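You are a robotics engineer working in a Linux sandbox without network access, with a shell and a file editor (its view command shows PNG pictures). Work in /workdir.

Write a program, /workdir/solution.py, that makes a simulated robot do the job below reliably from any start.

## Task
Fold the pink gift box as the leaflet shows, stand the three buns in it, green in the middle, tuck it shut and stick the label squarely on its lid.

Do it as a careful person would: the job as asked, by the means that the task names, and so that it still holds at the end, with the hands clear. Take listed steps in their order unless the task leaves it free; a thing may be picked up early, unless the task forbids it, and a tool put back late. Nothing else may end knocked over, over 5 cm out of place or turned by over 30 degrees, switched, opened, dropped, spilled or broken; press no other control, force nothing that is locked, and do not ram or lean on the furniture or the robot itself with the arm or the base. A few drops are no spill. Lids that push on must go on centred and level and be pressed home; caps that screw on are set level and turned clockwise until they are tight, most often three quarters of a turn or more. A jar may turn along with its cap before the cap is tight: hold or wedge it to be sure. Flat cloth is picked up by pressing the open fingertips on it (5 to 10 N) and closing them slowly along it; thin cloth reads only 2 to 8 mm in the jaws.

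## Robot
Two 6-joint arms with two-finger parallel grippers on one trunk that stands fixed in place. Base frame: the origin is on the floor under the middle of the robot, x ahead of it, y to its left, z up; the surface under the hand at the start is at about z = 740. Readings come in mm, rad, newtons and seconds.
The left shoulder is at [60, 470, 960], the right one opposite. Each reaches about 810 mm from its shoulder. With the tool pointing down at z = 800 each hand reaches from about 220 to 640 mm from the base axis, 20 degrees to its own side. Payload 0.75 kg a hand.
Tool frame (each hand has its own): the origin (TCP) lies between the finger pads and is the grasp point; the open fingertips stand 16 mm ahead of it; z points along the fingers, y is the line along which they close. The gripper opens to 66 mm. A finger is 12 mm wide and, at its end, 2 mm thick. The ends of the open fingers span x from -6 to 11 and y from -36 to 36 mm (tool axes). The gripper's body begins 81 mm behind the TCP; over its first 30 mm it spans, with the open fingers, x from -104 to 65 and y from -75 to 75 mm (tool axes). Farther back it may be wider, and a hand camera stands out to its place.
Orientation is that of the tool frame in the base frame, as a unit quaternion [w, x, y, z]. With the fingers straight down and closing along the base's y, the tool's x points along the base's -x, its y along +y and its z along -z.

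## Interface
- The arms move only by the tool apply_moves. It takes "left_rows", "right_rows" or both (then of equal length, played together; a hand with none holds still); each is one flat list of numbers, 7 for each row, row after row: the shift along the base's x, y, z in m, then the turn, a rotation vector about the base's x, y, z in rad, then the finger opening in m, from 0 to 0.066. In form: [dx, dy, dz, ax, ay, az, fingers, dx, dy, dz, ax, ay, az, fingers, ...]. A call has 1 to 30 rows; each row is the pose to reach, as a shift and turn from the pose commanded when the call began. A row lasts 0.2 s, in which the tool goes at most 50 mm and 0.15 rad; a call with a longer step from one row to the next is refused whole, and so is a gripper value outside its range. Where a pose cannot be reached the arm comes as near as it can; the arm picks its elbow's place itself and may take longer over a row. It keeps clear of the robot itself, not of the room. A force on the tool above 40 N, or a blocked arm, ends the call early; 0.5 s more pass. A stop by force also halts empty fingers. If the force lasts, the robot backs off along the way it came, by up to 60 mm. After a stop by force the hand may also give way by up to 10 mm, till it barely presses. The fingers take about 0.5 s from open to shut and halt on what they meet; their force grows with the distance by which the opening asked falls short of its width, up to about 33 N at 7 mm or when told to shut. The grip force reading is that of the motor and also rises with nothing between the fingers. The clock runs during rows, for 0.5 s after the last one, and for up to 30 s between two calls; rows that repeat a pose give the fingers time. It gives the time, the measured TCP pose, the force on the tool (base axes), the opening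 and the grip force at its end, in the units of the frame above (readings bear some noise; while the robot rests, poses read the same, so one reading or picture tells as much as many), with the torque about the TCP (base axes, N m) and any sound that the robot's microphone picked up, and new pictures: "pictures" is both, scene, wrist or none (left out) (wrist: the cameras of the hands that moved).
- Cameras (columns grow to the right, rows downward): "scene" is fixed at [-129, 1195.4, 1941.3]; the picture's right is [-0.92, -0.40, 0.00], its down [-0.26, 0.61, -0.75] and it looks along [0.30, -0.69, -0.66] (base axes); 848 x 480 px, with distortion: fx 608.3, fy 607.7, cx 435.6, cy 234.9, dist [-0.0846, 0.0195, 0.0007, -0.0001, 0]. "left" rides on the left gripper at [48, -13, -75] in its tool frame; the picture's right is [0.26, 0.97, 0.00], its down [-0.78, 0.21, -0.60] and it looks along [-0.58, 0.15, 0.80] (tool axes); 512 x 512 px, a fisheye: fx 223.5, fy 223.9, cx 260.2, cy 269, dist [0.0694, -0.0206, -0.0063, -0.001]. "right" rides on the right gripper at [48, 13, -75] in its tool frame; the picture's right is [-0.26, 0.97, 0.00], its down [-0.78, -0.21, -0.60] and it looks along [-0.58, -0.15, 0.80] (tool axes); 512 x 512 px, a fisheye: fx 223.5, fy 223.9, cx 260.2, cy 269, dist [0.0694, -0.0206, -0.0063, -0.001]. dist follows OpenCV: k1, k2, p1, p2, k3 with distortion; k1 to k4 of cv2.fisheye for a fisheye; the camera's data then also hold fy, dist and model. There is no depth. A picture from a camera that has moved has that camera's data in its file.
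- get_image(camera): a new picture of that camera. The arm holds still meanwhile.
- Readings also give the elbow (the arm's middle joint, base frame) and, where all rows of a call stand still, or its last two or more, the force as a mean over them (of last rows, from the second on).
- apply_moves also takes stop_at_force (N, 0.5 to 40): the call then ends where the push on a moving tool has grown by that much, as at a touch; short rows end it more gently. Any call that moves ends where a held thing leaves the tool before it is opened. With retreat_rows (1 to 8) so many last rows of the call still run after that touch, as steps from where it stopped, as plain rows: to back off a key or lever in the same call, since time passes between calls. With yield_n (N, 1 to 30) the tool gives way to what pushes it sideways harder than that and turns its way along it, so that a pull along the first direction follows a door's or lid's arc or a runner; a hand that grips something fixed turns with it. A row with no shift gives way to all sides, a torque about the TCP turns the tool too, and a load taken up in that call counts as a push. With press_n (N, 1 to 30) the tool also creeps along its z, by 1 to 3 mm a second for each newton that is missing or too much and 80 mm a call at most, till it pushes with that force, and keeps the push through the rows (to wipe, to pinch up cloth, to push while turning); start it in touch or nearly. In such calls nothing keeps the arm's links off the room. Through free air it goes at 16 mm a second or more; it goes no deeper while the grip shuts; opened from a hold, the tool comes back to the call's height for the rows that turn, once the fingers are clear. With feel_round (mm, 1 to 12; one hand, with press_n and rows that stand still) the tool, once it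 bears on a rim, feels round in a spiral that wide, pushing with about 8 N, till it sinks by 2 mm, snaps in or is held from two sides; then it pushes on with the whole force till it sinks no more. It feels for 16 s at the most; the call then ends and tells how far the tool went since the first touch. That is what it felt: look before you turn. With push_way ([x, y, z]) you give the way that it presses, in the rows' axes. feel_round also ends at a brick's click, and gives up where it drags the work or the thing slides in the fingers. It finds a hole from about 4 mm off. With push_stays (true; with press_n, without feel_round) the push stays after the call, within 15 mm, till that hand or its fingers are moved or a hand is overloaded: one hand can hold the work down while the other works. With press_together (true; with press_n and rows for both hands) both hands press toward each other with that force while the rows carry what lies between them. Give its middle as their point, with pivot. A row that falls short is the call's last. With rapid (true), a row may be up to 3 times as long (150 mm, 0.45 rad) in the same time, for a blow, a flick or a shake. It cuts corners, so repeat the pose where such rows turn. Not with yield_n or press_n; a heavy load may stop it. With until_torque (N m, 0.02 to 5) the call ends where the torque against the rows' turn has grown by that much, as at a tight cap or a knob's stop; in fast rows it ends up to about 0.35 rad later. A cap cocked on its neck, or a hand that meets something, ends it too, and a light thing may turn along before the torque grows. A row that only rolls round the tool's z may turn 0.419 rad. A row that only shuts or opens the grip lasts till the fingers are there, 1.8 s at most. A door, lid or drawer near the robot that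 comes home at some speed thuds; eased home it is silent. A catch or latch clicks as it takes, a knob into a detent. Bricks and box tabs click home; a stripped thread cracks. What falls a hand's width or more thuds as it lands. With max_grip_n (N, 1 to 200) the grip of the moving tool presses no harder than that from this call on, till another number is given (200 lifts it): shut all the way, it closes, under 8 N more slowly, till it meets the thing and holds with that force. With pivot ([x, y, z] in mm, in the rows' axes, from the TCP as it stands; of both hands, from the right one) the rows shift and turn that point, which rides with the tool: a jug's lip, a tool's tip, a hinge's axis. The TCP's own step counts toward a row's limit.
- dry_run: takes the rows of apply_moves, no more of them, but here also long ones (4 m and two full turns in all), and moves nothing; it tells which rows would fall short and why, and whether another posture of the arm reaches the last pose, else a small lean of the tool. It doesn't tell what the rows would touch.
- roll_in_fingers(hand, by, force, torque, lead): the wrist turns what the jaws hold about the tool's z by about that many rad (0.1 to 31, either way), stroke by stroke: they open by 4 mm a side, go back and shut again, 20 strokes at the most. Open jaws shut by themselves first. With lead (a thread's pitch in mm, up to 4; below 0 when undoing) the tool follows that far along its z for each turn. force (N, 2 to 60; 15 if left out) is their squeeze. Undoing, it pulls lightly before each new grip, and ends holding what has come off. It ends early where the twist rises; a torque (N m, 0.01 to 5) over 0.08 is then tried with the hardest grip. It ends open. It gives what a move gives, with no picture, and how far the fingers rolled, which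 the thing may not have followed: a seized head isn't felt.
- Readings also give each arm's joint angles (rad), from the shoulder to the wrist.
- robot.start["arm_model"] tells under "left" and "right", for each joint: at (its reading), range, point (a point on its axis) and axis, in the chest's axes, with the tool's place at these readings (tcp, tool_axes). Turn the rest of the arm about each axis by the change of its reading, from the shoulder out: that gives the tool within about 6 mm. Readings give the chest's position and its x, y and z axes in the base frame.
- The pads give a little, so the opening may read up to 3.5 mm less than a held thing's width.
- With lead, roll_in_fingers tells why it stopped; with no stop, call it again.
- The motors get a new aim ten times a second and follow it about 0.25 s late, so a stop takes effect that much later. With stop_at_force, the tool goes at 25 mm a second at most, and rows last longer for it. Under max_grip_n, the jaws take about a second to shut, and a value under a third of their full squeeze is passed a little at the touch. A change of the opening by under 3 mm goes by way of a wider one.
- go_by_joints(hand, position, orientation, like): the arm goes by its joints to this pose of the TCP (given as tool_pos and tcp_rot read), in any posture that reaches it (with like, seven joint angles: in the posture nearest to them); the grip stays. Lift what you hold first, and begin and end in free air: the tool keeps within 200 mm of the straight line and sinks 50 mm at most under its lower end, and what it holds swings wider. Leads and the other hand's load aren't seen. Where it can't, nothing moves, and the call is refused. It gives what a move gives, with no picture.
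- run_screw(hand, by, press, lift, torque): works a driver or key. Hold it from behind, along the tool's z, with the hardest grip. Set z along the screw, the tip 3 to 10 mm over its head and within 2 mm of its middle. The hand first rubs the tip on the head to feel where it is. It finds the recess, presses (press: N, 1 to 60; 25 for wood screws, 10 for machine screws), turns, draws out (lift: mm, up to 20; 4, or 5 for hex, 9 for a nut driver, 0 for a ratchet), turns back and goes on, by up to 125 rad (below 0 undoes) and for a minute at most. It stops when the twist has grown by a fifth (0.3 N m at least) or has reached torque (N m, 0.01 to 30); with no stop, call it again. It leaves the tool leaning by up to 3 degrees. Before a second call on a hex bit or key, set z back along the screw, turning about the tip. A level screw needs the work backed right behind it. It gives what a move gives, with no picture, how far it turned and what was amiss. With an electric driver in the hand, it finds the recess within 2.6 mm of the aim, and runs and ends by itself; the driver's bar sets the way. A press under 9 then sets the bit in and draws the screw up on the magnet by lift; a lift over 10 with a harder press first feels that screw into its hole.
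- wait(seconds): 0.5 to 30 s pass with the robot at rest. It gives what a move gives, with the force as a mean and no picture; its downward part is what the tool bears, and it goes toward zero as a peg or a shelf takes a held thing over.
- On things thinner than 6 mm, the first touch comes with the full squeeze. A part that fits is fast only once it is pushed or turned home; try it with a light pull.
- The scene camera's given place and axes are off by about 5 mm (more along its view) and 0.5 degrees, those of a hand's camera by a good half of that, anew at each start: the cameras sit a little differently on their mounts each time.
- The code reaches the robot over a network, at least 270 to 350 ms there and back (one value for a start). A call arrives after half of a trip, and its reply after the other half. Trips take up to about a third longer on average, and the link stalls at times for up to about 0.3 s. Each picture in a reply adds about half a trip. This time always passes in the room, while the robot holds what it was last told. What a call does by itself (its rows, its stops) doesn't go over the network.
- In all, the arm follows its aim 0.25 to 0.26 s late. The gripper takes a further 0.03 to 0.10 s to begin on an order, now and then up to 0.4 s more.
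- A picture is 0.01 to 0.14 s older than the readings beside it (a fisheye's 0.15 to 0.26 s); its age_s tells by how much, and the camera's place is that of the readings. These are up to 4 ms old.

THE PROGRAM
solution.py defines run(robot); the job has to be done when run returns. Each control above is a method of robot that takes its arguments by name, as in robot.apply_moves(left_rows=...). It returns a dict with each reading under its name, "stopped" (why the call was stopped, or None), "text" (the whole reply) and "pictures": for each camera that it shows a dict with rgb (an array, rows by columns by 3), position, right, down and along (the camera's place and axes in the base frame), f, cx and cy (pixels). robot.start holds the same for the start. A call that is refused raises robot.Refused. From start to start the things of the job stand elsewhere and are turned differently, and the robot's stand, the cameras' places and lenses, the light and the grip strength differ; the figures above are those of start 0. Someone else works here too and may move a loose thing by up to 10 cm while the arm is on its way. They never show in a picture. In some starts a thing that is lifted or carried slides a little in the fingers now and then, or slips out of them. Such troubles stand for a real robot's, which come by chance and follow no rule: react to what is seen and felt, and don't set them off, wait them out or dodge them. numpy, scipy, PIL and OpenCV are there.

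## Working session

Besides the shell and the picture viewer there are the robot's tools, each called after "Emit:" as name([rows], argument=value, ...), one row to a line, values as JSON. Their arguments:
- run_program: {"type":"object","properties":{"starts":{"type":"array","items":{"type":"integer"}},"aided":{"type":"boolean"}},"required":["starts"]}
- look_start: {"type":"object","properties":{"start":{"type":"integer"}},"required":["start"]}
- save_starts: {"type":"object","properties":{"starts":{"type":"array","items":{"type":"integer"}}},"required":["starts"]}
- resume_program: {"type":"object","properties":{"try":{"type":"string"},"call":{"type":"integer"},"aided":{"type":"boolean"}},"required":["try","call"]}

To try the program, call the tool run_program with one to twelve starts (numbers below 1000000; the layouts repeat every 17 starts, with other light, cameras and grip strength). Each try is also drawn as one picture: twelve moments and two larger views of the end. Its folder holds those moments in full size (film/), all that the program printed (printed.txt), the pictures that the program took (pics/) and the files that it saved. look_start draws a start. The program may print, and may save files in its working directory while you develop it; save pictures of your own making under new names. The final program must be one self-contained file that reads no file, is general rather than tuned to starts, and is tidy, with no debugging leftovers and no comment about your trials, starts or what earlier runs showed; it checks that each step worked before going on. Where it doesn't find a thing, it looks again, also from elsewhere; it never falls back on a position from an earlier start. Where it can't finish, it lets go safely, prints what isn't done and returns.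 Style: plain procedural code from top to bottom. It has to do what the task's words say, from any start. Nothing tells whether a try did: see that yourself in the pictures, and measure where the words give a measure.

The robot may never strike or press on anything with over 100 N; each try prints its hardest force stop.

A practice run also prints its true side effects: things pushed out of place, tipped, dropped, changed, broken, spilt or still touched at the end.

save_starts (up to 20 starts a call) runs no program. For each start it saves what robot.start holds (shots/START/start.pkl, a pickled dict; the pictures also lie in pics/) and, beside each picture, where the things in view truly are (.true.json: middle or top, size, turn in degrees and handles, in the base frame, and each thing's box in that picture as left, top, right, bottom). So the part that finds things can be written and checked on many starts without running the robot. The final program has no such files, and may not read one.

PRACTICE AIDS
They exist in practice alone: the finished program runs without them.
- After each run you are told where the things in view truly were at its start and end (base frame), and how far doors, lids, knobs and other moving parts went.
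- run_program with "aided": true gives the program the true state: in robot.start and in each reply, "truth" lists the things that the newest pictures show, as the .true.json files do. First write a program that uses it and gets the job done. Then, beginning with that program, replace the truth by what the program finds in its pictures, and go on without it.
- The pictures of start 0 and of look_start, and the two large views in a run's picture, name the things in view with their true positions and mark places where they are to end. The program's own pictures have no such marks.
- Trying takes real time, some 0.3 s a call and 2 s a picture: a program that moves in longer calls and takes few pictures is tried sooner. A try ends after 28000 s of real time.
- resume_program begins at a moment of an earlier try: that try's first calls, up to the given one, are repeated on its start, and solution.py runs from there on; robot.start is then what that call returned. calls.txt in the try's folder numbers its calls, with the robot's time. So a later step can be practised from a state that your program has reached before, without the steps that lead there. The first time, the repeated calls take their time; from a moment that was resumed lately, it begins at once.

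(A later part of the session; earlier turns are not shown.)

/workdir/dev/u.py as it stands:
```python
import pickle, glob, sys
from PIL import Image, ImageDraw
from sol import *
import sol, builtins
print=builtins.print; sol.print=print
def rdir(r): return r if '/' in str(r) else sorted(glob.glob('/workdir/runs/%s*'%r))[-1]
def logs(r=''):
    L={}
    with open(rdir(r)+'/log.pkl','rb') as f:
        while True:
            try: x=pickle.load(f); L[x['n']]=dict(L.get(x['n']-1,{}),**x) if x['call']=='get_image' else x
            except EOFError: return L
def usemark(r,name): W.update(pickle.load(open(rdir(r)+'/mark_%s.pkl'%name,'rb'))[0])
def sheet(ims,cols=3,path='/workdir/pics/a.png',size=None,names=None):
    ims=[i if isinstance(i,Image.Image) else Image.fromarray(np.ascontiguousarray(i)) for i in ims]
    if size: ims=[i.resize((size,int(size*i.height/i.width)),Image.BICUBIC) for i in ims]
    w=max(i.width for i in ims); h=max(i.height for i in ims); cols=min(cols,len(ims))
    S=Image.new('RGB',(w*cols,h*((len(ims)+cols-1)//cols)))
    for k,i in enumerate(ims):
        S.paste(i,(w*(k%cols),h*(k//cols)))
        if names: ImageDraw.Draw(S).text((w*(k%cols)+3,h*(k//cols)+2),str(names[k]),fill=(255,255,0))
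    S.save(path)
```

```bash
cd /workdir && cat src/10_arm.py src/30_box.py
```

```text
import re

import cv2
import numpy as np
from scipy.spatial.distance import cdist
from scipy.spatial.transform import Rotation

HANDS = ("left", "right")
SIDE = {"left": 1, "right": -1}
OTHER = {"left": "right", "right": "left"}
TABLE = 740.0
UP = np.array([0.0, 0.0, 1.0])
DOWN = np.diag([-1.0, 1.0, -1.0])

# The arm: link lengths (mm), joint limits (rad), friction dead bands (rad), give (rad per N mm).
UPPER, KNEE = np.hypot(300, 59.55), np.arctan2(59.55, 300)
FORE, HAND = 300.0, 199.7
TIP = np.array([3.0, 0.0, 16.0])
Q_LOW = np.array([-3.0, -1.78, 0.32, -3.0, -1.8, -3.0])
Q_HIGH = np.array([3.0, 1.2, 3.05, 3.0, 2.16, 3.0])
DEAD_BAND = np.array([4.6, 11.7, 7.1, 1.5, 1.1, 4.5]) / 1000
GIVE = 1 / np.array([43e3, 200e3, 170e3, 78e3, 37e3, 10.4e3])

# What the program knows: the robot, its last reply, both arms, the box.
W = {}


class Trouble(Exception):
    """A step did not work out."""


# ---------------------------------------------------------------- geometry

def rot_x(a):
    c, s = np.cos(a), np.sin(a)
    return np.array([[1, 0, 0], [0, c, -s], [0, s, c]])


def rot_y(a):
    c, s = np.cos(a), np.sin(a)
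    return np.array([[c, 0, s], [0, 1, 0], [-s, 0, c]])


def rot_z(a):
    c, s = np.cos(a), np.sin(a)
    return np.array([[c, -s, 0], [s, c, 0], [0, 0, 1]])


def rx(deg):
    return rot_x(np.radians(deg))


def ry(deg):
    return rot_y(np.radians(deg))


def rz(deg):
    return rot_z(np.radians(deg))


def turn(vector):
    return cv2.Rodrigues(np.asarray(vector, float))[0]


def turn_of(R):
    return Rotation.from_matrix(R).as_rotvec()


def vec(*values):
    return np.array(values, float)


def norm(v):
    return np.linalg.norm(v, axis=-1)


def unit(v):
    return v / (norm(v)[..., None] + 1e-12)


def aim(heading, lean, roll=0):
    """Fingers leaning from straight down toward a heading; at roll 0 the camera trails them."""
    return rz(heading) @ ry(-lean) @ DOWN @ rz(roll)


# ---------------------------------------------------------------- kinematics

def chain(hand, q):
    """TCP, tool axes, joint points and joint axes of the nominal arm."""
    s = -SIDE[hand]
    shoulder = vec(60, -470 * s, 960)
    A = rot_z(s * q[0])
    B = A @ rot_y(q[1])
    C = B @ rot_y(q[2])
    D = C @ rot_z(s * q[3])
    E = D @ rot_y(q[4])
    R = E @ rot_z(s * q[5])
    elbow = shoulder + B @ vec(59.55, 0, 300)
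    wrist = elbow + C[:, 2] * FORE
    points = np.array([shoulder, shoulder, elbow, wrist, wrist, wrist])
    axes = np.array([s * A[:, 2], B[:, 1], C[:, 1], s * C[:, 2], D[:, 1], s * E[:, 2]])
    return wrist + R[:, 2] * HAND, R, points, axes


def jacobian(hand, q, ahead=(0, 0, 0)):
    p, R, points, axes = chain(hand, q)
    return np.vstack([np.cross(axes, p + R @ ahead - points).T, axes.T])


def nominal_joints(hand, p, R):
    """Joints of the nominal arm for a TCP pose, in both postures of the wrist."""
    s = -SIDE[hand]
    w = p - R[:, 2] * HAND - vec(60, -470 * s, 960)
    c = (w @ w - UPPER ** 2 - FORE ** 2) / (2 * UPPER * FORE)
    if abs(c) > 1:
        return []
    bend = np.arccos(c)
    pitch = np.arctan2(np.hypot(w[0], w[1]), w[2]) - np.arctan2(FORE * np.sin(bend), UPPER + FORE * c)
    yaw = np.arctan2(w[1], w[0])
    M = (rot_z(yaw) @ rot_y(pitch + bend)).T @ R
    return [vec(s * yaw, pitch - KNEE, bend + KNEE, s * np.arctan2(f * M[1, 2], f * M[0, 2]),
                f * np.arccos(np.clip(M[2, 2], -1, 1)), s * np.arctan2(f * M[2, 1], -f * M[2, 0]))
            for f in (1, -1)]


def sag(hand, q):
    """How far each joint rests beyond its command under the arm's weight."""
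    _, R, points, axes = chain(hand, q)
    lever = np.cross(-UP, axes)
    return (lever @ R[:, 0] * vec(0, -0.6, 1.2, -1.4, -1.0, -4.2)
            + lever @ R[:, 2] * vec(0, 2.2, 3.1, 10.3, 5.9, 0)
            + lever @ (points[3] - points[2]) * vec(0, 12.7, 7.4, 0, 0, 0) / 300
            + lever @ (points[2] - points[0]) * vec(0, 14.6, 0, 0, 0, 0) / 300) / 1000


def tip_pose(hand, q, cal=None):
    """True fingertip pose at joint readings q.

    cal: joint offsets (0:6, mrad), shift and turn of the arm's foot (6:12), of its camera (12:18).
    """
    cal = W[hand]["cal"] if cal is None else cal
    p, R = chain(hand, q + cal[:6] / 1000)[:2]
    B, foot = turn(cal[9:12] / 1000), vec(60, 470 * SIDE[hand], 830)
    return foot + cal[6:9] + B @ (p + R @ TIP - foot), B @ R


def postures(hand, p, R):
    """All joint readings that put the true fingertips at a pose."""
    cal = W[hand]["cal"]
    B, foot = turn(cal[9:12] / 1000), vec(60, 470 * SIDE[hand], 830)
    both = nominal_joints(hand, foot + B.T @ (p - R @ TIP - foot - cal[6:9]), B.T @ R)
    return [q for q in (q - cal[:6] / 1000 for q in both) if (q > Q_LOW).all() and (q < Q_HIGH).all()]


def joints_for(hand, p, R, near):
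    """The posture for a pose that is nearest to `near`, or None if the pose is out of reach."""
    return min(postures(hand, p, R), key=lambda q: np.abs(q - near).sum(), default=None)


def read_tcp(reply, hand):
    w, x, y, z = reply[hand + "_tcp_rot"]
    return vec(*reply[hand + "_tool_pos"]), Rotation.from_quat([x, y, z, w]).as_matrix()


def read_joints(reply, hand):
    """The joint readings, sharpened by the finer reading of the tool's pose."""
    q = np.delete(vec(*reply[hand + "_joint angles"]), 2)
    p, R = chain(hand, q)[:2]
    p_read, R_read = read_tcp(reply, hand)
    weight = vec(6, 6, 6, 800, 800, 800)
    J = jacobian(hand, q) * weight[:, None]
    miss = np.r_[p_read - p, turn_of(R_read @ R.T)] * weight
    return q + np.linalg.solve(J.T @ J + np.eye(6) * 1400 ** 2, J.T @ miss)


# ---------------------------------------------------------------- motion

def begin(robot):
    W.clear()
    W.update(robot=robot, folds=dict.fromkeys(NAMES[1:], 0.0), doubts=set(), fixed=set(), things={}, buns=[], clicks=0)
    for hand in HANDS:
        q = read_joints(robot.start, hand)
        W[hand] = dict(cal=np.zeros(18), goal=q, gap=66.0, push=np.zeros(3), trim=np.zeros(6),
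                       way=np.zeros(6), command=(chain(hand, q - sag(hand, q))[0], DOWN), drift=0)
    take_reply(robot.start)


def take_reply(reply):
    W["reply"] = reply
    for hand in HANDS:
        W[hand]["q"] = read_joints(reply, hand)


def tip(hand):
    """Where the fingertips are."""
    return tip_pose(hand, W[hand]["q"])


def goal(hand):
    """Where the fingertips were last sent."""
    return tip_pose(hand, W[hand]["goal"])


def command_for(hand, q, way, push):
    """The TCP command under which the joints come to q and the fingertips push as told."""
    load = GIVE * (jacobian(hand, q, TIP)[:3].T @ push)
    ordered = q + DEAD_BAND * way - sag(hand, q) + load + W[hand]["trim"]
    return chain(hand, np.clip(ordered, Q_LOW - 0.03, Q_HIGH + 0.015))[:2]


def step_toward(start, end):
    """The pose on the way from start to end that one row can reach."""
    shift, swing = end[0] - start[0], turn_of(end[1] @ start[1].T)
    part = 1 / max(norm(shift) / 49, norm(swing) / 0.145, 1)
    return start[0] + part * shift, turn(part * swing) @ start[1]


def play(tracks, hold=0, **options):
    """Send rows of (joints, gap, push) per hand. A hand without a track rests in its dead band."""
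    count, first = max(len(track) for track in tracks.values()) + hold, 0
    while first < count:
        rows, end = {}, min(first + 30, count)
        for hand in HANDS:
            arm = W[hand]
            if hand not in tracks:
                if not arm["way"].any() or options.get("pictures") == "wrist":
                    continue
                arm["way"] = np.zeros(6)
            track = tracks.get(hand) or [(arm["goal"], arm["gap"], arm["push"])]
            p0, R0 = arm["command"]
            rows[hand + "_rows"] = []
            for k in range(first, end):
                q, arm["gap"], arm["push"] = track[min(k, len(track) - 1)]
                arm["way"] = np.clip(arm["way"] + (q - arm["goal"]) / 0.0006, -1, 1)
                arm["goal"] = q
                p, R = arm["command"] = step_toward(arm["command"], command_for(hand, q, arm["way"], arm["push"]))
                row = np.r_[(p - p0) / 1000, turn_of(R @ R0.T), np.clip(arm["gap"], 0, 66) / 1000]
                rows[hand + "_rows"] += row.tolist()
        reply = W["robot"].apply_moves(**rows, **{k: v for k, v in options.items() if end == count or k != "pictures"})
        take_reply(reply)
        W["clicks"] += "click" in str(reply.get("heard"))
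        why = reply["stopped"] or " ".join(reply[key] for key in reply if "out of reach" in key)
        # Card that springs off a finger also ends a call; the rest of the rows is then sent again.
        loose = re.search(r"row (\d+).*held thing left", why)
        for hand in HANDS:
            if why and hand + "_rows" in rows:
                arm = W[hand]
                arm.update(drift=0, trim=np.zeros(6))
                arm["command"] = command_for(hand, arm["q"], np.zeros(6), np.zeros(3))
                if not loose:
                    arm.update(goal=arm["q"], way=np.zeros(6), push=np.zeros(3))
        if why and not loose:
            raise Trouble("the arm stopped: " + why)
        first = first + int(loose.group(1)) if loose else end
        count += bool(loose) and first >= count
    return reply


def pose(p=None, R=None, gap=None, push=(0, 0, 0)):
    """A waypoint for the fingertips; what is left out stays as it is."""
    return dict(p=p, R=R, gap=gap, push=vec(*push))


def plan(paths, speed, begins=None):
    """Rows along straight lines through each hand's waypoints; hands reach their n-th together."""
    tracks = {hand: [] for hand in paths}
    begins = begins or {hand: W[hand]["goal"] for hand in paths}
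    state = {hand: (*tip_pose(hand, q), W[hand]["gap"], W[hand]["push"], q) for hand, q in begins.items()}
    for k in range(max(len(path) for path in paths.values())):
        ends, steps = {}, 1
        for hand, path in paths.items():
            point, (p0, R0, gap0, push0, _) = path[min(k, len(path) - 1)], state[hand]
            p, R, gap = (old if point[key] is None else point[key]
                         for key, old in (("p", p0), ("R", R0), ("gap", gap0)))
            ends[hand] = (p, R, gap, point["push"])
            steps = max(steps, norm(p - p0) / (0.2 * speed), norm(turn_of(R @ R0.T)) / 0.1,
                        abs(gap - gap0) / (0.4 * speed), norm(point["push"] - push0) / 4)
        steps = int(np.ceil(steps - 1e-6))
        for hand, (p, R, gap, push) in ends.items():
            p0, R0, gap0, push0, q = state[hand]
            swing = turn_of(R @ R0.T)
            for t in np.arange(1, steps + 1) / steps:
                after = joints_for(hand, p0 + (p - p0) * t, turn(swing * t) @ R0, q)
                if after is None or np.abs(after - q).max() > 0.7:
                    raise Trouble("the %s hand cannot reach %s" % (hand, np.round(p0 + (p - p0) * t)))
                q = after
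                tracks[hand].append((q, gap0 + (gap - gap0) * t, push0 + (push - push0) * t))
            state[hand] = (p, R, gap, push, q)
    return tracks


def move(hand, *path, speed=100, **options):
    return play(plan({hand: path}, speed), **options)


def move_both(paths, speed=100, **options):
    return play(plan(paths, speed), **options)


def posture_for(hand, path):
    """The posture at a path's first waypoint from which the hand best follows the rest."""
    best, lowest = None, np.inf
    for q in postures(hand, path[0]["p"], path[0]["R"]):
        try:
            rows = np.array([row[0] for row in plan({hand: path}, 200, {hand: q})[hand]])
        except Trouble:
            continue
        room = np.minimum(rows - Q_LOW, Q_HIGH - rows)[:, 3:].min()
        cost = np.abs(q - W[hand]["goal"]).sum() + 2 * abs(q[3]) + 30 * max(0.3 - room, 0)
        if cost < lowest:
            best, lowest = q, cost
    if best is None:
        raise Trouble("the %s hand cannot work at %s" % (hand, np.round(path[0]["p"])))
    return best


def free_way(hand, end, bulge, steps):
    """Joints on the way to a posture: the wrist's turn evenly, the fingertips keep to a bulged line."""
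    start, rows = W[hand]["goal"], []
    a, b = tip_pose(hand, start)[0], tip_pose(hand, end)[0]
    for t in np.arange(1, steps + 1) / steps:
        part = t * t * (3 - 2 * t) if bulge.any() else t
        q, line = start + (end - start) * part, a + (b - a) * part + bulge * (1 - (2 * t - 1) ** 4)
        for _ in range(4):
            J = jacobian(hand, q, TIP)[:3, :3]
            q[:3] += np.linalg.solve(J.T @ J + np.eye(3) * 30 ** 2, J.T @ (line - tip_pose(hand, q)[0]))
            q = np.clip(q, Q_LOW, Q_HIGH)
        rows.append(q)
    return rows


def best_bulge(hand, end):
    """The smallest detour that keeps the hand clear of things."""
    things, s = obstacles(hand), SIDE[hand]
    best = (-np.inf, None)
    for bulge in ((0, 0, 0), (0, 0, 40), (-40, 0, 30), (0, 50 * s, 30), (0, 0, 90), (-80, 0, 50), (0, 100 * s, 50),
                  (-70, 80 * s, 50), (0, 0, 150), (-60, 60 * s, 140), (0, 0, 210)):
        room = [clearance(hand, q, things) for q in [W[hand]["goal"]] + free_way(hand, end, vec(*bulge), 16)]
        best = max(best, (min(room[1:-1]), bulge))
        if best[0] >= min(room[0] - 2, room[-1] - 2, 20):
            break
    if best[0] < 5: print("tight travel", hand, best, room[0], room[-1])  # DEV
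    return vec(*best[1])


def travel(paths, **options):
    """Go through free air to each path's first waypoint, in the posture that suits the rest of the path."""
    ends = {hand: posture_for(hand, path) for hand, path in paths.items()}
    bulges = {hand: best_bulge(hand, end) for hand, end in ends.items()}
    steps = 2
    for hand, end in ends.items():
        rows = [W[hand]["goal"]] + free_way(hand, end, bulges[hand], 16)
        for q0, q in zip(rows, rows[1:]):
            (p0, R0), (p, R) = tip_pose(hand, q0), tip_pose(hand, q)
            steps = max(steps, 16 * max(norm(p - p0) / 36, norm(turn_of(R @ R0.T)) / 0.115, np.abs(q - q0).max() / 0.2))
    tracks = {}
    for hand, end in ends.items():
        gap = W[hand]["gap"] if paths[hand][0]["gap"] is None else paths[hand][0]["gap"]
        tracks[hand] = [(q, gap, np.zeros(3)) for q in free_way(hand, end, bulges[hand], int(np.ceil(steps)))]
        W[hand]["trim"] = np.zeros(6)
    reply = play(tracks, **options)
    for hand in ends:
        learn_command(hand)
    return reply


def learn_command(hand):
    """In free air, what the hand misses its goal by tells where the robot's own command stands."""
    arm = W[hand]
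    arm["drift"] += 1
    gain = max(1 / arm["drift"], 0.15)
    (p, R), (p_goal, R_goal) = chain(hand, arm["q"])[:2], chain(hand, arm["goal"])[:2]
    arm["command"] = (arm["command"][0] + gain * (p - p_goal),
                      turn(gain * turn_of(R @ R_goal.T)) @ arm["command"][1])


def settle(*hands, within=0.7, tries=3):
    """Trim the command until the hands, which must be free to move, stand at their goals."""
    for _ in range(tries):
        off = [hand for hand in hands if norm(tip(hand)[0] - goal(hand)[0]) > within]
        if not off:
            return
        for hand in off:
            arm = W[hand]
            miss = arm["goal"] - arm["q"]
            back = miss * arm["way"] <= 0
            arm["trim"] = arm["trim"] + miss * (np.abs(arm["way"]) > 0.5)
            arm["way"] = np.where(back, np.clip(miss / 0.001, -1, 1), arm["way"])
        play({hand: [] for hand in off}, hold=1)


# ---------------------------------------------------------------- the box as hinged panels

def cos(deg):
    return np.cos(np.radians(deg))


def sin(deg):
    return np.sin(np.radians(deg))


def oblong(x0, x1, y0, y1):
    return [(x0, y0), (x1, y0), (x1, y1), (x0, y1)]


def list_panels():
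    """Name: parent, a point of the hinge, the way out from it and the outline, all in the flat blank."""
    flap = [(208.5, 87.8), (239, 87.8), (246, 86.5), (253, 82), (258, 75), (260, 66)]
    panels = {
        "floor": (None, (0, 0), (1, 0), oblong(-51.5, 51.5, -103.5, 103.5)),
        "front wall": ("floor", (-51.5, 0), (-1, 0), oblong(-110, -51.5, -101, 101)),
        "back wall": ("floor", (51.5, 0), (1, 0), oblong(51.5, 110, -101, 101)),
        "lid": ("back wall", (110, 0), (1, 0), oblong(110, 208.5, -93.2, 93.2)),
        "tuck flap": ("lid", (208.5, 0), (1, 0), [(x, -y) for x, y in flap] + flap[::-1])}
    ear = [(55, 100), (107.5, 100), (106, 123), (92, 147.7), (58.5, 147.7), (55, 144)]
    wing = [(112, 92), (202.5, 92), (185, 141.3), (154.5, 141.3), (131, 125.5), (119.5, 112), (114, 104)]
    for side, s in SIDE.items():
        for name, parent, hinge, outline in (
                ("front ear", "front wall", 100, [(-x, y) for x, y in ear[::-1]]),
                ("back ear", "back wall", 100, ear),
                ("lid wing", "lid", 92, wing),
                ("outer wall", "floor", 103.5, oblong(-53.3, 53.3, 103.5, 161.5)),
                ("wall top", side + " outer wall", 161.5, oblong(-49, 49, 161.5, 168)),
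                ("inner wall", side + " wall top", 168, [(-49, 168), (49, 168), (46, 224.2), (-46, 224.2)])):
            panels[side + " " + name] = (parent, (0, s * hinge), (0, s), [(x, s * y) for x, y in outline[::s]])
    return {name: (parent, vec(*hinge, CARD / 2), vec(*out, 0), np.array(outline, float))
            for name, (parent, hinge, out, outline) in panels.items()}


PANELS = list_panels()


def panel_frame(name, folds):
    """Shift and turn that take a panel's points from the flat blank into the box's axes."""
    parent, hinge, out, _ = PANELS[name]
    if parent is None:
        return np.zeros(3), np.eye(3)
    shift, R = panel_frame(parent, folds)
    fold = turn(np.cross(out, UP) * np.radians(folds.get(name, 0)))
    return shift + R @ (hinge - fold @ hinge), R @ fold


# ---------------------------------------------------------------- poses in the box's axes
# Both hands use the same figures: y and all azimuths count toward the hand's own side.

def grip_axes(wrist, lean, camera):
    """Tool axes with the wrist leaning toward one azimuth and the camera facing out at another."""
    return rz(wrist) @ ry(lean) @ rz(camera - 180 - wrist) @ DOWN


def at(hand, point, R=None, gap=None, push=(0, 0, 0), finger=0):
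    """A waypoint in the box's axes. With finger = +1 or -1 the point is that fingertip's inner edge."""
    origin, B = box_frame(W["place"])
    mirror = np.diag([1.0, SIDE[hand], 1.0])
    B = B @ mirror
    point = vec(*point) - (finger * gap / 2 * R[:, 1] if finger else 0)
    return pose(origin + B @ point, None if R is None else B @ R @ mirror, gap, B @ vec(*push))


def in_box(hand, p):
    origin, B = box_frame(W["place"])
    return (p - origin) @ B * vec(1, SIDE[hand], 1)


# ---------------------------------------------------------------- keeping clear

def panel_samples(outline, step):
    low, high = outline.min(0) + 0.5, outline.max(0) - 0.5
    grid = [np.linspace(a, b, int((b - a) / step) + 2) for a, b in zip(low, high)]
    return np.array([(x, y, CARD / 2) for x in grid[0] for y in grid[1]
                     if cv2.pointPolygonTest(outline.astype(np.float32), (x, y), True) > -3])


def hand_balls(hand, q):
    """The gripper as balls (x, y, z, radius): fingers, rail, cameras, body and what it carries."""
    half = W[hand]["gap"] / 2
    balls = [(0, s * (half + r / 2), -back, r) for s in (1, -1) for back, r in ((6, 7), (22, 12), (45, 19), (78, 26))]
    balls += [(x, y, -105, 17) for x in (-16, 16) for y in (-64, -40, 40, 64)]
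    balls += [(45, y, -100, 20) for y in (-12, 12)] + [(x, 0, -132, 33) for x in (-50, -85)]
    balls += [(0, 0, -back, 42) for back in (130, 175, 220)]
    balls += [(0, 0, -8, 28)] * int(W["reply"][hand + "_finger_gap"] > W[hand]["gap"] + 8)
    balls, (p, R) = np.array(balls, float), tip_pose(hand, q)
    return np.c_[p + balls[:, :3] @ R.T, balls[:, 3]]


def obstacles(hand):
    """The other hand, the box and the loose things as balls."""
    balls = [hand_balls(OTHER[hand], W[OTHER[hand]]["goal"])] + list(W["things"].values())
    balls += [[np.r_[p + 14 * UP, 28]] for _, p in W["buns"]]
    if "place" in W:
        origin, B = box_frame(W["place"])
        for name, (_, _, _, outline) in PANELS.items():
            shift, P = panel_frame(name, W["folds"])
            points = origin + (shift + panel_samples(outline, 14) @ P.T) @ B.T
            balls.append(np.c_[points, np.full(len(points), 3)])
    return np.vstack(balls)


def clearance(hand, q, things):
    """The room between a hand and those things, the robot's own plate and the leaflet's stand."""
    balls = hand_balls(hand, q)
    x, y, z, r = balls.T
    plate = np.maximum(x - 185, z - 835)
    stand = np.maximum(0.9 * (650 - x) + 0.4 * (z - TABLE), np.abs(y - 60) - 230)
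    return ((np.minimum(np.minimum(plate, stand), (cdist(balls[:, :3], things[:, :3]) - things[:, 3]).min(1))) - r).min()
```

```bash
cd /workdir && cat src/35_fit.py src/75_run.py src/80_dev.py; cat dev/e31.py dev/all.py
```

```text
# ---------------------------------------------------------------- seeing the box at any stage of folding
# A state is the box's place (x, y, heading) followed by the angles of all hinges.

NAMES = list(PANELS)
PARENT = [0] + [NAMES.index(PANELS[name][0]) for name in NAMES[1:]]
HINGE_POINT = np.array([PANELS[name][1] for name in NAMES])
HINGE_AXIS = np.array([UP] + [np.cross(PANELS[name][2], UP) for name in NAMES[1:]])


def map_panels():
    """Which panels each hinge carries, and which square millimetres of the blank each panel covers."""
    carries, covers = np.eye(len(NAMES), dtype=bool), np.zeros((len(NAMES), 540, 540), np.uint8)
    for k, name in enumerate(NAMES):
        carries[:, k] |= carries[:, PARENT[k]]
        cv2.fillPoly(covers[k], [np.round((PANELS[name][3][:, ::-1] + 270) * 16).astype(np.int32)], 1, shift=4)
    return carries, covers > 0


def list_edges():
    """Points round each panel, the way out from them, their panels, and which of them lie on a cut."""
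    points, outs, owners = [], [], []
    for k, name in enumerate(NAMES):
        outline = PANELS[name][3]
        sense = np.sign(cv2.contourArea(outline.astype(np.float32), True))
        for a, b in zip(outline, np.roll(outline, -1, 0)):
            count, way = max(int(norm(b - a) / 5), 1), unit(b - a)
            for t in (np.arange(count) + 0.5) / count:
                points.append((*(a + (b - a) * t), 0))
                outs.append((sense * way[1], -sense * way[0], 0))
                owners.append(k)
    points, outs, owners = np.array(points), np.array(outs), np.array(owners)
    x, y = np.round(points + outs + 270).astype(int).T[:2]
    joined = np.eye(len(NAMES), dtype=bool)[PARENT] & ~np.eye(len(NAMES), dtype=bool)
    return points, outs, owners, ~(COVERS[:, x, y] & (joined | joined.T)[:, owners]).any(0)


CARRIES, COVERS = map_panels()
EDGE_POINT, EDGE_OUT, EDGE_PANEL, EDGE_CUT = list_edges()
EDGE_ALONG = np.cross(EDGE_OUT, UP)
EDGE_ENDS = np.flatnonzero(np.diff(EDGE_PANEL)) + 1


def panel_poses(state):
    """Shifts and turns that take each panel from the flat blank into the base frame."""
    shifts, turns = ([part] for part in box_frame(state[:3]))
    for k in range(1, len(NAMES)):
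        turns.append(turns[PARENT[k]] @ turn(HINGE_AXIS[k] * np.radians(state[k + 2])))
        shifts.append(shifts[PARENT[k]] + (turns[PARENT[k]] - turns[k]) @ HINGE_POINT[k])
    return np.array(shifts), np.array(turns)


def face_points(view, shifts, turns):
    """The edge points on the side of the card that the camera sees; the camera in each panel's axes."""
    eyes = np.einsum("kij,ki->kj", turns, view["at"] - shifts)
    face = CARD * (eyes[:, 2:] > CARD / 2) * UP
    return shifts[EDGE_PANEL] + np.einsum("nij,nj->ni", turns[EDGE_PANEL], EDGE_POINT + face[EDGE_PANEL]), eyes - face


def seen_edges(view, state):
    """The edge points that should show in a view."""
    shifts, turns = panel_poses(state)
    points, eyes = face_points(view, shifts, turns)
    along, out = (np.einsum("nij,nj->ni", turns[EDGE_PANEL], way) for way in (EDGE_ALONG, EDGE_OUT))
    far, ray = norm(points - view["at"]), unit(points - view["at"])
    aside = unit(np.cross(ray, along))
    aside *= np.sign((aside * out).sum(1))[:, None]
    beside = unit(ray + aside * (1 / far + 0.004)[:, None]) @ turns
    depth = -eyes[:, 2:] / (beside[..., 2] + 1e-9)
    cell = np.clip(eyes[:, None, :2] + depth[..., None] * beside[..., :2] + 270.5, 0, 539).astype(int)
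    panels = np.arange(len(NAMES))[:, None]
    hit = COVERS[panels, cell[..., 0], cell[..., 1]] & (depth > 0) & (panels != EDGE_PANEL)
    behind = np.where(hit, depth, np.inf).min(0) - far
    pixels = project(view, points)
    k = np.flatnonzero((behind > np.where(EDGE_CUT, 4, 9)) & (sample(view["clear"], pixels[None])[0] > 0.9))
    facing = np.abs((ray * turns[EDGE_PANEL, :, 2]).sum(1))[k]
    run = project(view, points[k] + along[k]) - pixels[k]
    across = unit(np.c_[run[:, 1], -run[:, 0]])
    gain = ((project(view, points[k] + aside[k]) - pixels[k]) * across).sum(1)
    levers = np.cross(np.einsum("kij,kj->ki", turns, HINGE_AXIS)[:, None],
                      points[k] - (shifts + np.einsum("kij,kj->ki", turns, HINGE_POINT))[:, None])
    slopes = np.c_[aside[k, :2], np.radians((levers * aside[k]).sum(2) * CARRIES[:, EDGE_PANEL[k]]).T]
    return dict(pixels=pixels[k], across=across * np.sign(gain)[:, None], slopes=slopes * np.abs(gain)[:, None],
                length=np.minimum(5 * norm(run), 9) * np.clip(facing / 0.15, 0.4, 1), outline=np.isinf(behind[k]),
                band=-CARD * np.abs(gain) * (EDGE_CUT * (out * ray).sum(1))[k])


def add_card_channels(view):
    """Evidence of pink card per pixel, where the robot does not hide it, and colours to find edges in."""
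    red, green, blue = cv2.split(view["smooth"])
    level = np.percentile(np.maximum(red, green), 85)
    pink, bright = np.clip((view["pink"] - 0.035) / 0.015, -1, 1), np.maximum(red, green) / level
    card = pink * np.clip(np.where(pink > 0, np.maximum(12 * (red - green) / level - 0.7, 5 * bright - 3), 5 * bright - 2.5), 0, 1)
    card[view["pink"] < -0.07] = -1
    card[blue > 1.15 * red + 10] = 0
    hidden = cv2.morphologyEx(((np.abs(card) < 0.3) & (green < 0.42 * level)).astype(np.uint8), cv2.MORPH_OPEN, np.ones((7, 7)))
    view.update(card=card.astype(np.float32), clear=1 - cv2.dilate(hidden, np.ones((3, 3))).astype(np.float32),
                coarse=cv2.resize(card, None, fx=0.5, fy=0.5, interpolation=cv2.INTER_AREA),
                tones=cv2.merge([(red - green) * 1.5 / level, (red + green) * 0.4 / level]).astype(np.float32))
    return view


def find_edges(view, edges, reach):
    """How far out from where they should be the card's edges show (pixels), and how clearly."""
    steps = np.arange(-reach - 3, reach + 9.1, 0.5)
    lines = edges["pixels"][:, None] + edges["across"][:, None] * steps[:, None]
    if not len(lines):
        return np.zeros(0), np.zeros(0)
    card, tones, pink, clear = (sample(view[key], lines) for key in ("card", "tones", "pink", "clear"))

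    def beyond(profiles, pixels):
        return profiles[:, int(2 * pixels) + 6:][:, :4 * reach + 1]

    allowed = (beyond(card, -2.5) > 0.3) & (beyond(clear, 3) > 0.5)
    allowed &= np.where(edges["outline"][:, None], np.maximum(beyond(card, 3), beyond(card, 9)) < 0.3, beyond(pink, 3) > -0.07)
    allowed &= (edges["band"] < 3.5)[:, None] | (beyond(pink, 2) > -0.07)
    change = norm(beyond(tones, -1) - beyond(tones, 1))
    k, height = peak(change / (1 + 0.7 * (beyond(steps[None], 0) / reach) ** 2), allowed)
    return k / 2 - reach, height


def cover_score(view, state):
    """How many more pixels of card than of other things the box covers in a state."""
    pixels = np.round(project(view, face_points(view, *panel_poses(state))[0]) * 8 - 4).astype(np.int32)
    mask = np.zeros(view["coarse"].shape, np.uint8)
    for loop in np.split(pixels, EDGE_ENDS):
        cv2.fillPoly(mask, [loop], 1, shift=4)
    return 4 * cv2.mean(view["coarse"], mask)[0] * cv2.countNonZero(mask)


def state_score(views, state, reach=3):
    score = 0
    for view in views:
        edges = seen_edges(view, state)
        height = find_edges(view, edges, reach)[1]
        score += np.clip(height / 0.05 - 1, -0.7, 1) @ edges["length"] + 0.15 * cover_score(view, state)
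    return score


def refine_state(views, state, spread, reaches):
    """Draw a state onto the edges in the views. Also: its uncertainty, and the share of edges that fit."""
    prior = state
    for reach in reaches:
        edges = [seen_edges(view, state) for view in views]
        off, height = np.hstack([find_edges(view, seen, reach) for view, seen in zip(views, edges)])
        slopes, length = (np.concatenate([seen[key] for seen in edges]) for key in ("slopes", "length"))
        step = np.zeros(len(state))
        for scale in (reach, reach / 2, reach / 3, reach / 4):
            weight = (height > 0.05) * length / 60 / (1 + ((off - slopes @ step) / scale) ** 2) ** 2 * 3 / reach
            information = slopes.T @ (slopes * weight[:, None]) + np.diag(spread ** -2.0)
            step = np.linalg.solve(information, slopes.T @ (weight * off) + (prior - state) / spread ** 2)
        state = state + step
    fits = (height > 0.05) & (np.abs(off - slopes @ step) < 2)
    return state, np.sqrt(np.diag(np.linalg.inv(information))), length[fits].sum() / (length.sum() + 60)


def scan_hinge(views, state, name):
    angles = np.arange(0, 93 if name.endswith(("lid", "outer wall")) else 113, 4)
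    tries = np.tile(state, (len(angles), 1))
    tries[:, NAMES.index(name) + 2] = angles
    return max([state, *tries], key=lambda x: state_score(views, x, 4))


def climb_place(views, state, step):
    """Shift and turn the box for as long as it then covers the card in the views better."""
    moves = np.vstack([np.zeros(len(state)), np.eye(len(state))[:3], -np.eye(len(state))[:3]])
    moves[:, 2] /= 2
    while step > 1.5:
        best = np.argmax([sum(cover_score(view, x) for view in views) for x in state + step * moves])
        state, step = state + step * moves[best], step if best else step / 2
    return state


def search_place(views, state):
    """The place, up to 140 mm and 45 degrees from a state's, at which the box best covers the card in view."""
    shifts = range(-140, 141, 35)
    tries = [state + np.r_[x, y, heading, 0 * state[3:]] for x in shifts for y in shifts for heading in (-45, -22, 0, 22, 45)]
    tries.sort(key=lambda x: -sum(cover_score(view, x) for view in views))
    return [climb_place(views, x, 16) for x in tries[:4]]


def fit_box(views, state, starts):
    """The state that explains the views best. Hinges in doubt may stand anywhere."""
    spread = vec(25, 25, 12, *[15 if name in W["doubts"] else 0.3 if name in W["fixed"] else 1 + min(abs(angle) / 10, 2)
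                               for name, angle in zip(NAMES[1:], state[3:])])
    fits = []
    for start in starts:
        fits.append(refine_state(views, np.where(spread > 5, start, state), spread, (9, 6, 4, 3, 3)))
    for _ in range(min(len(W["doubts"]), 2)):
        for start in (starts[0], max(fits, key=lambda fit: state_score(views, fit[0]))[0]):
            for name in sorted(W["doubts"], key=NAMES.index):
                start = scan_hinge(views, start, name)
            fits.append(refine_state(views, np.where(spread > 5, start, state), spread, (7, 5, 4, 3, 3)))
    return max(fits, key=lambda fit: state_score(views, fit[0]))


def box_state():
    return np.r_[W["place"], [W["folds"][name] for name in NAMES[1:]]]


def is_free(hand, point, room=12):
    things = obstacles(hand)
    return any(clearance(hand, q, things) > room for q in postures(hand, point["p"], point["R"]))


def lookouts(hand):
    """Poses from which a hand's camera overlooks the box."""
    spots = [at(hand, *spot, 66) for spot in (((-45, 135, 125), ry(-14) @ grip_axes(90, 12, 170)),
                                              ((-5, 215, 115), grip_axes(90, 28, 90)),
                                              ((-45, 25, 135), ry(-20) @ grip_axes(90, 4, 180)))]
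    spots.append(pose(vec(290, 250 * SIDE[hand], 960), aim(-80 * SIDE[hand], 25), 66))
    return [spot for spot in spots if is_free(hand, spot)][:3]


def locate(hand, moves=0):
    """Find the box's place and folds with a hand's camera; from more sides, if the result is vague or surprising."""
    state, views = box_state(), []
    doubted = np.r_[[False] * 3, [name in W["doubts"] for name in NAMES[1:]]]
    for spot in [None] * (moves == 0) + lookouts(hand):
        if spot:
            travel({hand: [spot]})
        views.append(add_card_channels(look(hand)))
        drawn = refine_state(views, state, np.r_[25, 25, 12, 1 + 8 * doubted[3:]], (20, 14, 9, 6))[0]
        fit, sigma, share = fit_box(views, state, [state, climb_place(views, state, 8), drawn])
        if share < 0.6 and spot:
            views = views[-1:]
            fit, sigma, share = fit_box(views, state, search_place(views, state) + [state])
        vague = (sigma[:3] > (1.8, 1.8, 0.8)).any() or (sigma[doubted] > 5).any()
        surprising = (np.abs(fit - state)[doubted] > 8).any() or norm((fit - state)[:3]) > 25
        tfit(hand, fit, sigma, share, len(views))  # DEV
        if share > 0.6 and not vague and len(views) >= max(moves, 2 * surprising):
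            break
    if share < 0.55 or (sigma[:3] > 4).any():
        raise Trouble("the box cannot be made out")
    W.update(place=fit[:3], folds=dict(zip(NAMES[1:], fit[3:])), doubts=set())


def arrive(paths):
    """Travel to where the work begins, and make sure that the box has stayed where it was."""
    travel(paths)
    state, views = box_state(), [add_card_channels(look(next(iter(paths))))]
    fit, sigma, share = refine_state(views, state, np.r_[25, 25, 12, np.full(len(NAMES) - 1, 2)], (12, 8, 5, 3, 3))
    in_view = seen_edges(views[0], state)["length"].sum() > 250
    tfit("arrive", fit, sigma, share, in_view)  # DEV
    if in_view and (share < 0.4 or (np.abs(fit - state) > 4 + 2 * sigma)[:3].any()):
        raise Trouble("the box has moved")


def is_off(place, far, turned):
    return norm((W["place"] - place)[:2]) > far or abs(W["place"][2] - place[2]) > turned


def demand(name, low, high=200):
    if not low <= W["folds"][name] <= high:
        raise Trouble("the %s stands at %d degrees" % (name, W["folds"][name]))


# ---------------------------------------------------------------- the job

def survey():
    calibrate()
    survey_label()
    place = W["place"]
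    for W["side y"] in range(45, 101, 5):
        W["place"] = side_place("right")
        if all(clearance("right", q, W["things"]["feeder"]) > 10
               for point in scoop_path("right") for q in postures("right", point["p"], point["R"])):
            break
    W["place"] = place
    print("side y", W["side y"]); tlocate_off()  # DEV


def back_off():
    """Stop pressing, let go of whatever the fingers hold, and get both hands clear."""
    for hand in HANDS:
        W[hand]["gap"] = W["reply"][hand + "_finger_gap"]
    for hand in sorted(HANDS, key=lambda hand: W[hand]["push"][2], reverse=True):
        p, R = goal(hand)
        move(hand, pose(), pose(gap=min(W[hand]["gap"] + 14, 66)), hold=2, max_grip_n=200)
        for way in (40 * UP - 70 * R[:, 2], 90 * UP, 30 * UP):
            try:
                move(hand, pose(p + way), speed=70)
                break
            except Trouble:
                continue
    for hand in HANDS:
        park(hand)


STEPS = [("survey", survey), ("clear", clear_buns), ("front", fold_front_wall), ("back", fold_back_wall),
         ("right", lambda: fold_side("right")), ("left", lambda: fold_side("left")), ("buns", box_buns),
         ("lid", fold_lid), ("tuck", tuck_lid), ("label", stick_label)]


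# ---------------------------------------------------------------- DEV
import pickle, os, time, sys, traceback
np.set_printoptions(precision=1, suppress=True, linewidth=200)
LOG = []
_print = print
def print(*a, **k):
    with open('log.txt', 'a') as f: _print('[%d]' % DEV['n'], *a, **k, file=f)
def say(*a): _print(*a); print(*a)
DEV = dict(n=0, truth={}, t0=time.time())
class Spy:
    def __init__(s, robot): 
        s.r = robot; s.start = robot.start; s.Refused = robot.Refused
        for t in s.start.get('truth', []): DEV['truth'][t['name'].replace('pink gift box ', '')] = dict(t, n=-1)
    def __getattr__(s, name):
        def call(**k):
            r = getattr(s.r, name)(**k)
            DEV['n'] += 1
            for t in r.get('truth', []): DEV['truth'][t['name'].replace('pink gift box ', '')] = dict(t, n=DEV['n'])
            derive()
            if 'left_tool_pos' in r: take_reply(r)
            extra = {a: b for a, b in r.items() if not a.startswith(('left_', 'right_', 'chest', 'left joints', 'right joints', 'stops so')) and a not in ('text', 'time_s', 'truth', 'pictures', 'arm_model') and not DEV.get('fake') and b}
            if extra: print(name, extra)
            with open('log.pkl', 'ab') as f: pickle.dump(dict(r, n=DEV['n'], call=name, arms={h: dict(W[h]) for h in HANDS}, place=W.get('place'), W={k: v for k, v in W.items() if k not in ('robot', 'reply', 'views')}), f)
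            return r
        return call
def mark(name):
    pickle.dump(({k: v for k, v in W.items() if k != 'robot'}, DEV['n']), open('mark_%s.pkl' % name, 'wb'))
    print('MARK', name, 'call', DEV['n'], 't', W['reply']['time_s'], 'real', int(time.time() - DEV['t0']))
def restore(robot, path):
    d, DEV['n'] = pickle.load(open(path, 'rb')); W.update(d); W['robot'] = robot; take_reply(robot.start)
def short(n): return ''.join(w[0] for w in n.split()).upper()
def truth(tag=''):
    T = {k: v for k, v in DEV['truth'].items() if v['n'] == DEV['n']}
    b = T.get('pink gift box')
    print(tag, b and (b['centre'], b['yaw'] + 90, b['tilt']), ' '.join('%s=%.0f' % (short(k), v['now']) for k, v in sorted(T.items()) if 'now' in v and abs(v['now']) > 0.7))
def run(robot):
    W.setdefault('things', {})
    try: dev(Spy(robot))
    except Exception: say(" < ".join("%s:%d" % (f.name, f.lineno) for f in traceback.extract_tb(sys.exc_info()[2])[::-1]), repr(sys.exc_info()[1])[:300])
    print('real', int(time.time() - DEV['t0']))
def resume(robot, run, n):
    import glob
    with open(glob.glob('/workdir/runs/%s*' % run)[0] + '/log.pkl', 'rb') as f:
        while True:
            x = pickle.load(f)
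            if x['n'] == n: break
    W.update(x.get('W') or pickle.load(open('/workdir/runs/006_start9/mark_cal.pkl', 'rb'))[0]); W.update(x['arms'], place=x['place'], robot=robot); DEV['n'] = n
    if DEV.get('fake'): robot.r.r = robot.start = dict(robot.start, **{k: v for k, v in x.items() if k not in ('pictures', 'arms', 'place', 'W', 'box', 'n', 'call')})
    take_reply(robot.start)
def true_place():
    b = DEV['truth']['pink gift box']; hs = [b['yaw'] + 90]
    for k, v in DEV['truth'].items():
        if v['n'] == b['n'] and (k.endswith('outer wall') or k in ('front wall', 'back wall')):
            h = np.degrees(np.arctan2(v['axis'][1], v['axis'][0])); hs.append(hs[0] + (h - hs[0] + 45) % 90 - 45)
    return vec(b['centre'][0], b['centre'][1], np.mean(hs))
def tlocate():
    if DEV.get('fake'): return
    if 'toff' not in W: W['toff'] = W['place'] - true_place()
    W['place'] = true_place() + W['toff']
    W.setdefault('folds', {}).update({k: v['now'] for k, v in DEV['truth'].items() if 'now' in v and v['n'] == DEV['n']})
def where(hand, tag=''):
    o, B = box_frame(W['place']); m = vec(1, SIDE[hand], 1); r = lambda v: ' '.join('%.1f' % x for x in v)
    T = {k: v for k, v in DEV['truth'].items() if v['n'] == DEV['n']}; b = T.get('pink gift box'); old = DEV.setdefault('shown', {})
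    ch = {k: v['now'] for k, v in T.items() if 'now' in v and abs(v['now'] - old.get(k, 0)) > 1.2}; old.update(ch)
    print(tag, hand[0], 'miss', r(m * (B.T @ (tip(hand)[0] - goal(hand)[0]))), 'F', r(m * (B.T @ vec(*W['reply'][hand + '_ft_force']))), 'g', W['reply'][hand + '_finger_gap'], '|',
          b and '%d %d %d h%d t%d' % (*b['centre'], b['yaw'] + 90, b['tilt']), ' '.join('%s=%.0f' % (short(k), v) for k, v in sorted(ch.items())))
def moving(*names): DEV['moving']=names
def peek(hand,tag=''):
    look(hand); tlocate(); where(hand,tag)
def with_folds(hand, folds, point): return dict(point, folds={k.replace('left', hand): v for k, v in folds.items()})
def derive():
    T = DEV['truth']; n = DEV['n']; b = T.get('pink gift box')
    if not b or b['n'] != n: return
    B = rz(b['yaw'] + 90)
    for wall, sg in (('front', -1), ('back', 1)):
        if T.get(wall + ' wall', {}).get('n') == n: continue
        for h in HANDS:
            e = T.get('%s %s ear' % (h, wall), {})
            if e.get('n') == n:
                a = vec(*e['axis']) @ B * sg * SIDE[h]
                T[wall + ' wall'] = dict(now=np.degrees(np.arctan2(a[2], sg * a[0])), n=n, axis=B[:, 1])
def expect(name, lo, hi=200):
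    v = DEV['truth'].get(name, {}).get('now', lo)
    if not DEV.get('fake') and not lo <= v <= hi: raise Trouble('%s %s' % (name, v))
def tbuns():
    if 'toff' not in W: return
    o, B = box_frame(W['place']); out = [t for t in W['reply'].get('truth', []) if 'bun' in t['name']]
    print('buns', [(t['name'][0], *((vec(*t['centre']) + vec(*W['toff'][:2], 0) - o) @ B).round().astype(int).tolist(), t['tilt']) for t in out])
def tlocate_off():
    if not DEV.get('fake') and 'pink gift box' in DEV['truth']: W['toff'] = W['place'] - true_place(); print('toff', W['toff'])
def tfit(hand, fit, sigma, share, n):
    T = {k: v for k, v in DEV['truth'].items() if v['n'] == DEV['n']}
    has = 'pink gift box' in T and 'toff' in W
    err = fit[:3] - (true_place() + W['toff'] if has else W['place'])
    ang = [(k, a, T.get(k, {}).get('now', np.nan), s) for k, a, s in zip(NAMES[1:], fit[3:], sigma[3:])]
    if hand == 'arrive' and share > 0.6 and np.abs(fit[:3] - W['place']).max() < 3: return
    print('see', hand[0], int(n), 'q%.2f' % share, fit[:3].round().astype(int), 'err', err, 's%.1f' % sigma[:2].max(), ' '.join('%s=%.0f/%.0f~%.0f' % (short(k), a, t, s) for k, a, t, s in ang if k in W['doubts'] or abs(a - t) > 5 and 'top' not in k))
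def tlabel(tag):
    if DEV.get('fake'): return
    print(tag, [(in_box('left', vec(*t['centre']) + vec(*W['toff'][:2], 0)), t['yaw'] + 90 - true_place()[2], t['tilt'], t['foot_top_z']) for t in W['reply'].get('truth', []) if t['name'] == 'order label'])
def steps(robot, first='survey', last='label', tries=1):
    names = [n for n, _ in STEPS]
    if first == 'survey': begin(robot); note_cameras()
    for name, step in STEPS[names.index(first):names.index(last) + 1]:
        for k in range(tries):
            try:
                if k: back_off(); W['buns'] = W['buns'] * (name != 'buns'); locate('left', 2)
                step(); break
            except Trouble as e:
                if k == tries - 1: raise
                print('TROUBLE', name, e)
        mark(name)
    park(*HANDS)
def dev(robot):
    resume(robot,'051_start4',97)
    for a,b in ((52,128),(128,132),(132,140),(140,149)):
        swing(back_pinch,a,b,max_grip_n=10 if a>100 else 200); where('left',b)
    rest(8); where('left')
    swing(back_pinch,149,128); where('left',128); swing(back_pinch,128,92,max_grip_n=200); where('left',92)
    leave_back_wall(); where('left')
def dev(robot): steps(robot, tries=2)
```

```bash
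cd /workdir && ls runs/055_start1 runs/055_start1/film | head -40; grep '^\[' runs/055_start1/log.txt | sed -n '/MARK back/,$p' | cut -c1-200 | head -50; cat dev/crop.py | head -30
```

```text
runs/055_start1:
calls.txt
film
film.png
log.pkl
log.txt
mark_back.pkl
mark_clear.pkl
mark_front.pkl
mark_right_ears.pkl
mark_right_lifted.pkl
mark_survey.pkl
pics
printed.txt
solution.py

runs/055_start1/film:
00_0s.png
01_27s.png
02_57s.png
03_85s.png
04_113s.png
05_145s.png
06_179s.png
07_230s.png
08_305s.png
09_383s.png
10_477s.png
11_568s.png
[112] MARK back call 112 t 297.5 real 320
[117] see r 1 q0.87 [372  42   0] err [-0.8 -0.9 -0.1] s0.7 
[122] pried r miss -3.6 -2.7 -0.2 F -9.6 10.3 23.5 g 54.0 | 376 41 741 h0 t0 BW=83 LBE=1 RBE=-5 RIW=45
[124] see r 1 q0.76 [372  45   0] err [-0.1  1.3 -0.2] s1.9 RIW=16/18~4
[126] see r 2 q0.87 [372  45   0] err [ 0.   1.1 -0.1] s0.6 RIW=17/nan~3
[128] ear r miss 1.5 0.3 0.5 F 0.6 -0.1 1.8 g 0.0 | 376 41 741 h0 t0 BW=71 RBE=134
[131] see r 1 q0.70 [372  44   1] err [-0.7  0.2  0.1] s1.1 BW=70/71~1 RBE=78/79~2
[133] see r 2 q0.81 [372  45   0] err [-0.6  0.8  0.1] s0.5 BW=70/71~1 RBE=78/79~2
[135] ear r miss -6.3 -3.9 0.1 F -2.3 3.5 2.2 g 0.0 | 376 41 741 h0 t0 FW=80 RBE=79 RFE=142 RIW=18
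[138] see r 1 q0.74 [371  45   1] err [-1.3  0.7  0.2] s1.2 FW=79/79~1 RFE=84/84~4
[140] see r 2 q0.81 [371  44   1] err [-1.2  0.3  0.2] s0.6 FW=79/79~1 RFE=85/84~2
[140] MARK right_ears call 140 t 388.6 real 417
[143] lifted r miss -0.4 -0.5 2.8 F -1.8 4.3 4.5 g 30.4 | 376 41 741 h0 t0 RBE=99 RFE=106 RIW=48 ROW=93 RWT=32
[145] see r 1 q0.70 [372  45   0] err [-0.9 -0.  -0. ] s1.0 ROW=50/50~1 RIW=23/25~3
[147] nudged r miss 2.8 -1.9 0.4 F 3.4 -2.0 -1.8 g 66.0 | 376 42 741 h0 t0 BW=84 LLW=-1 L=1 RIW=25
[149] nudged r miss -0.1 -2.2 0.1 F 0.0 -0.1 -2.7 g 0.0 | 376 42 741 h0 t0 FW=89 RFE=85
[151] see r 1 q0.82 [372  45   1] err [-0.8  0.1  0.3] s0.8 FW=88/89~1 BW=85/84~1
[151] MARK right_lifted call 151 t 429.3 real 451
[153] deep r miss -3.9 0.5 -2.9 F 0.3 -3.0 -1.0 g 26.0 | 376 42 741 h0 t0 BW=82 RBE=89 RFE=89 RIW=92 ROW=89 RWT=73
[154] pinched r miss -0.9 -1.3 -1.7 F 1.5 -5.0 0.0 g 8.8 | 377 42 741 h1 t0 FW=87 RIW=112 ROW=90 RWT=68
[155] slipped r miss -6.2 1.2 -4.1 F -0.4 -2.2 -2.9 g 10.4 | 375 40 741 h0 t0 FW=83 RWT=67
[157] see r 1 q0.80 [371  43   1] err [-0.9  0.   0.5] s0.7 ROW=48/50~1 RIW=38/64~4
[159] see r 2 q0.77 [371  43   1] err [-0.6  0.3  0.2] s0.5 ROW=49/50~1 RIW=34/64~4
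[161] apply_moves {'stopped': 'stopped in row 21 (right hand): the force on the tool passed its limit at 40 N (the readings are from after the stop); the commanded pose is now the measured one', 'stop
[161] TROUBLE right the arm stopped: stopped in row 21 (right hand): the force on the tool passed its limit at 40 N (the readings are from after the stop); the commanded pose is now the measured one
[170] see l 1 q0.83 [370  46   0] err [-3.   1.3 -0.5] s0.7 ROW=63/nan~4 RIW=102/nan~13
[172] see l 2 q0.87 [371  46   0] err [-2.2  1.3 -0.4] s0.6 ROW=53/nan~7 RIW=28/nan~6
[174] see l 3 q0.86 [372  46   0] err [-1.2  1.1 -0.2] s0.4 ROW=49/nan~3 RIW=31/64~5
[179] see r 1 q0.79 [371  46   0] err [-1.5  0.4  0. ] s0.8 RIW=31/64~3
[179] MARK right_ears call 179 t 513.4 real 523
[181] nudged r miss 0.1 0.3 0.7 F 4.3 -2.6 -2.8 g 65.8 | 375 44 741 h0 t0 BW=84 RIW=64 RLW=-1
[183] nudged r miss -2.8 0.5 1.6 F 0.3 1.0 -2.9 g 0.0 | 376 44 741 h1 t0 FW=88 RFE=85
[185] see r 1 q0.81 [372  48   1] err [-0.8  0.8  0.1] s0.9 FW=88/88~1 BW=84/84~1 RIW=30/64~3
[185] MARK right_lifted call 185 t 535.2 real 544
[187] deep r miss -4.1 1.3 -2.5 F -0.7 -1.7 -0.7 g 26.4 | 376 44 741 h1 t0 BW=81 FW=87 RFE=89 RIW=107 RWT=59
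[188] pinched r miss -0.6 -1.0 0.6 F 3.0 -6.4 -1.3 g 8.2 | 376 45 741 h1 t0 RIW=119 RWT=61
[189] slipped r miss -6.2 2.4 -5.0 F -0.4 -2.1 -2.8 g 10.0 | 375 41 741 h1 t0 FW=83 RIW=117 RWT=62
[191] see r 1 q0.76 [370  44   1] err [-1.9  0.1  0.3] s0.8 ROW=49/51~1 RIW=38/69~4
[193] see r 2 q0.74 [370  45   1] err [-1.6  0.6  0.1] s0.5 ROW=49/51~1 RIW=36/69~4
[195] apply_moves {'stopped': 'stopped in row 21 (right hand): the force on the tool passed its limit at 40 N (the readings are from after the stop); the commanded pose is now the measured one', 'stop
[195] play:253 < move:293 < roll_side:1392 < lock_side:1484 < fold_side:1459 < <lambda>:1971 < steps:2082 < dev:2088 < run:2012 Trouble('the arm stopped: stopped in row 21 (right hand): the force on t
[195] real 577
"""crop.py RUN hand radius_mm [ns]: views of all get_image pictures, re-centred on that hand's tip, upright"""
from u import *
L=logs(sys.argv[1]); hand=sys.argv[2]; rad=float(sys.argv[3]); ns=[int(a) for a in sys.argv[4:]]; I=[]; N=[]
for n,x in L.items():
    if ns and n not in ns or not ns and x['call']!='get_image': continue
    W.update(x['W'])
    for c in x['pictures']:
        v=view_of(c,x); p=tip_pose(hand,read_joints(x,hand))[0]; d=unit(p-v['at']); r=unit(np.cross(d,UP)); dn=np.cross(d,r)
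        g=np.linspace(-rad,rad,300); P=p+g[None,:,None]*r+g[:,None,None]*dn
        I.append(sample(np.asarray(v['rgb']),project(v,P))); N.append('%d %s'%(n,c))
sheet(I,4 if len(I)<9 else 6 if len(I)!=10 else 5,names=N)
```

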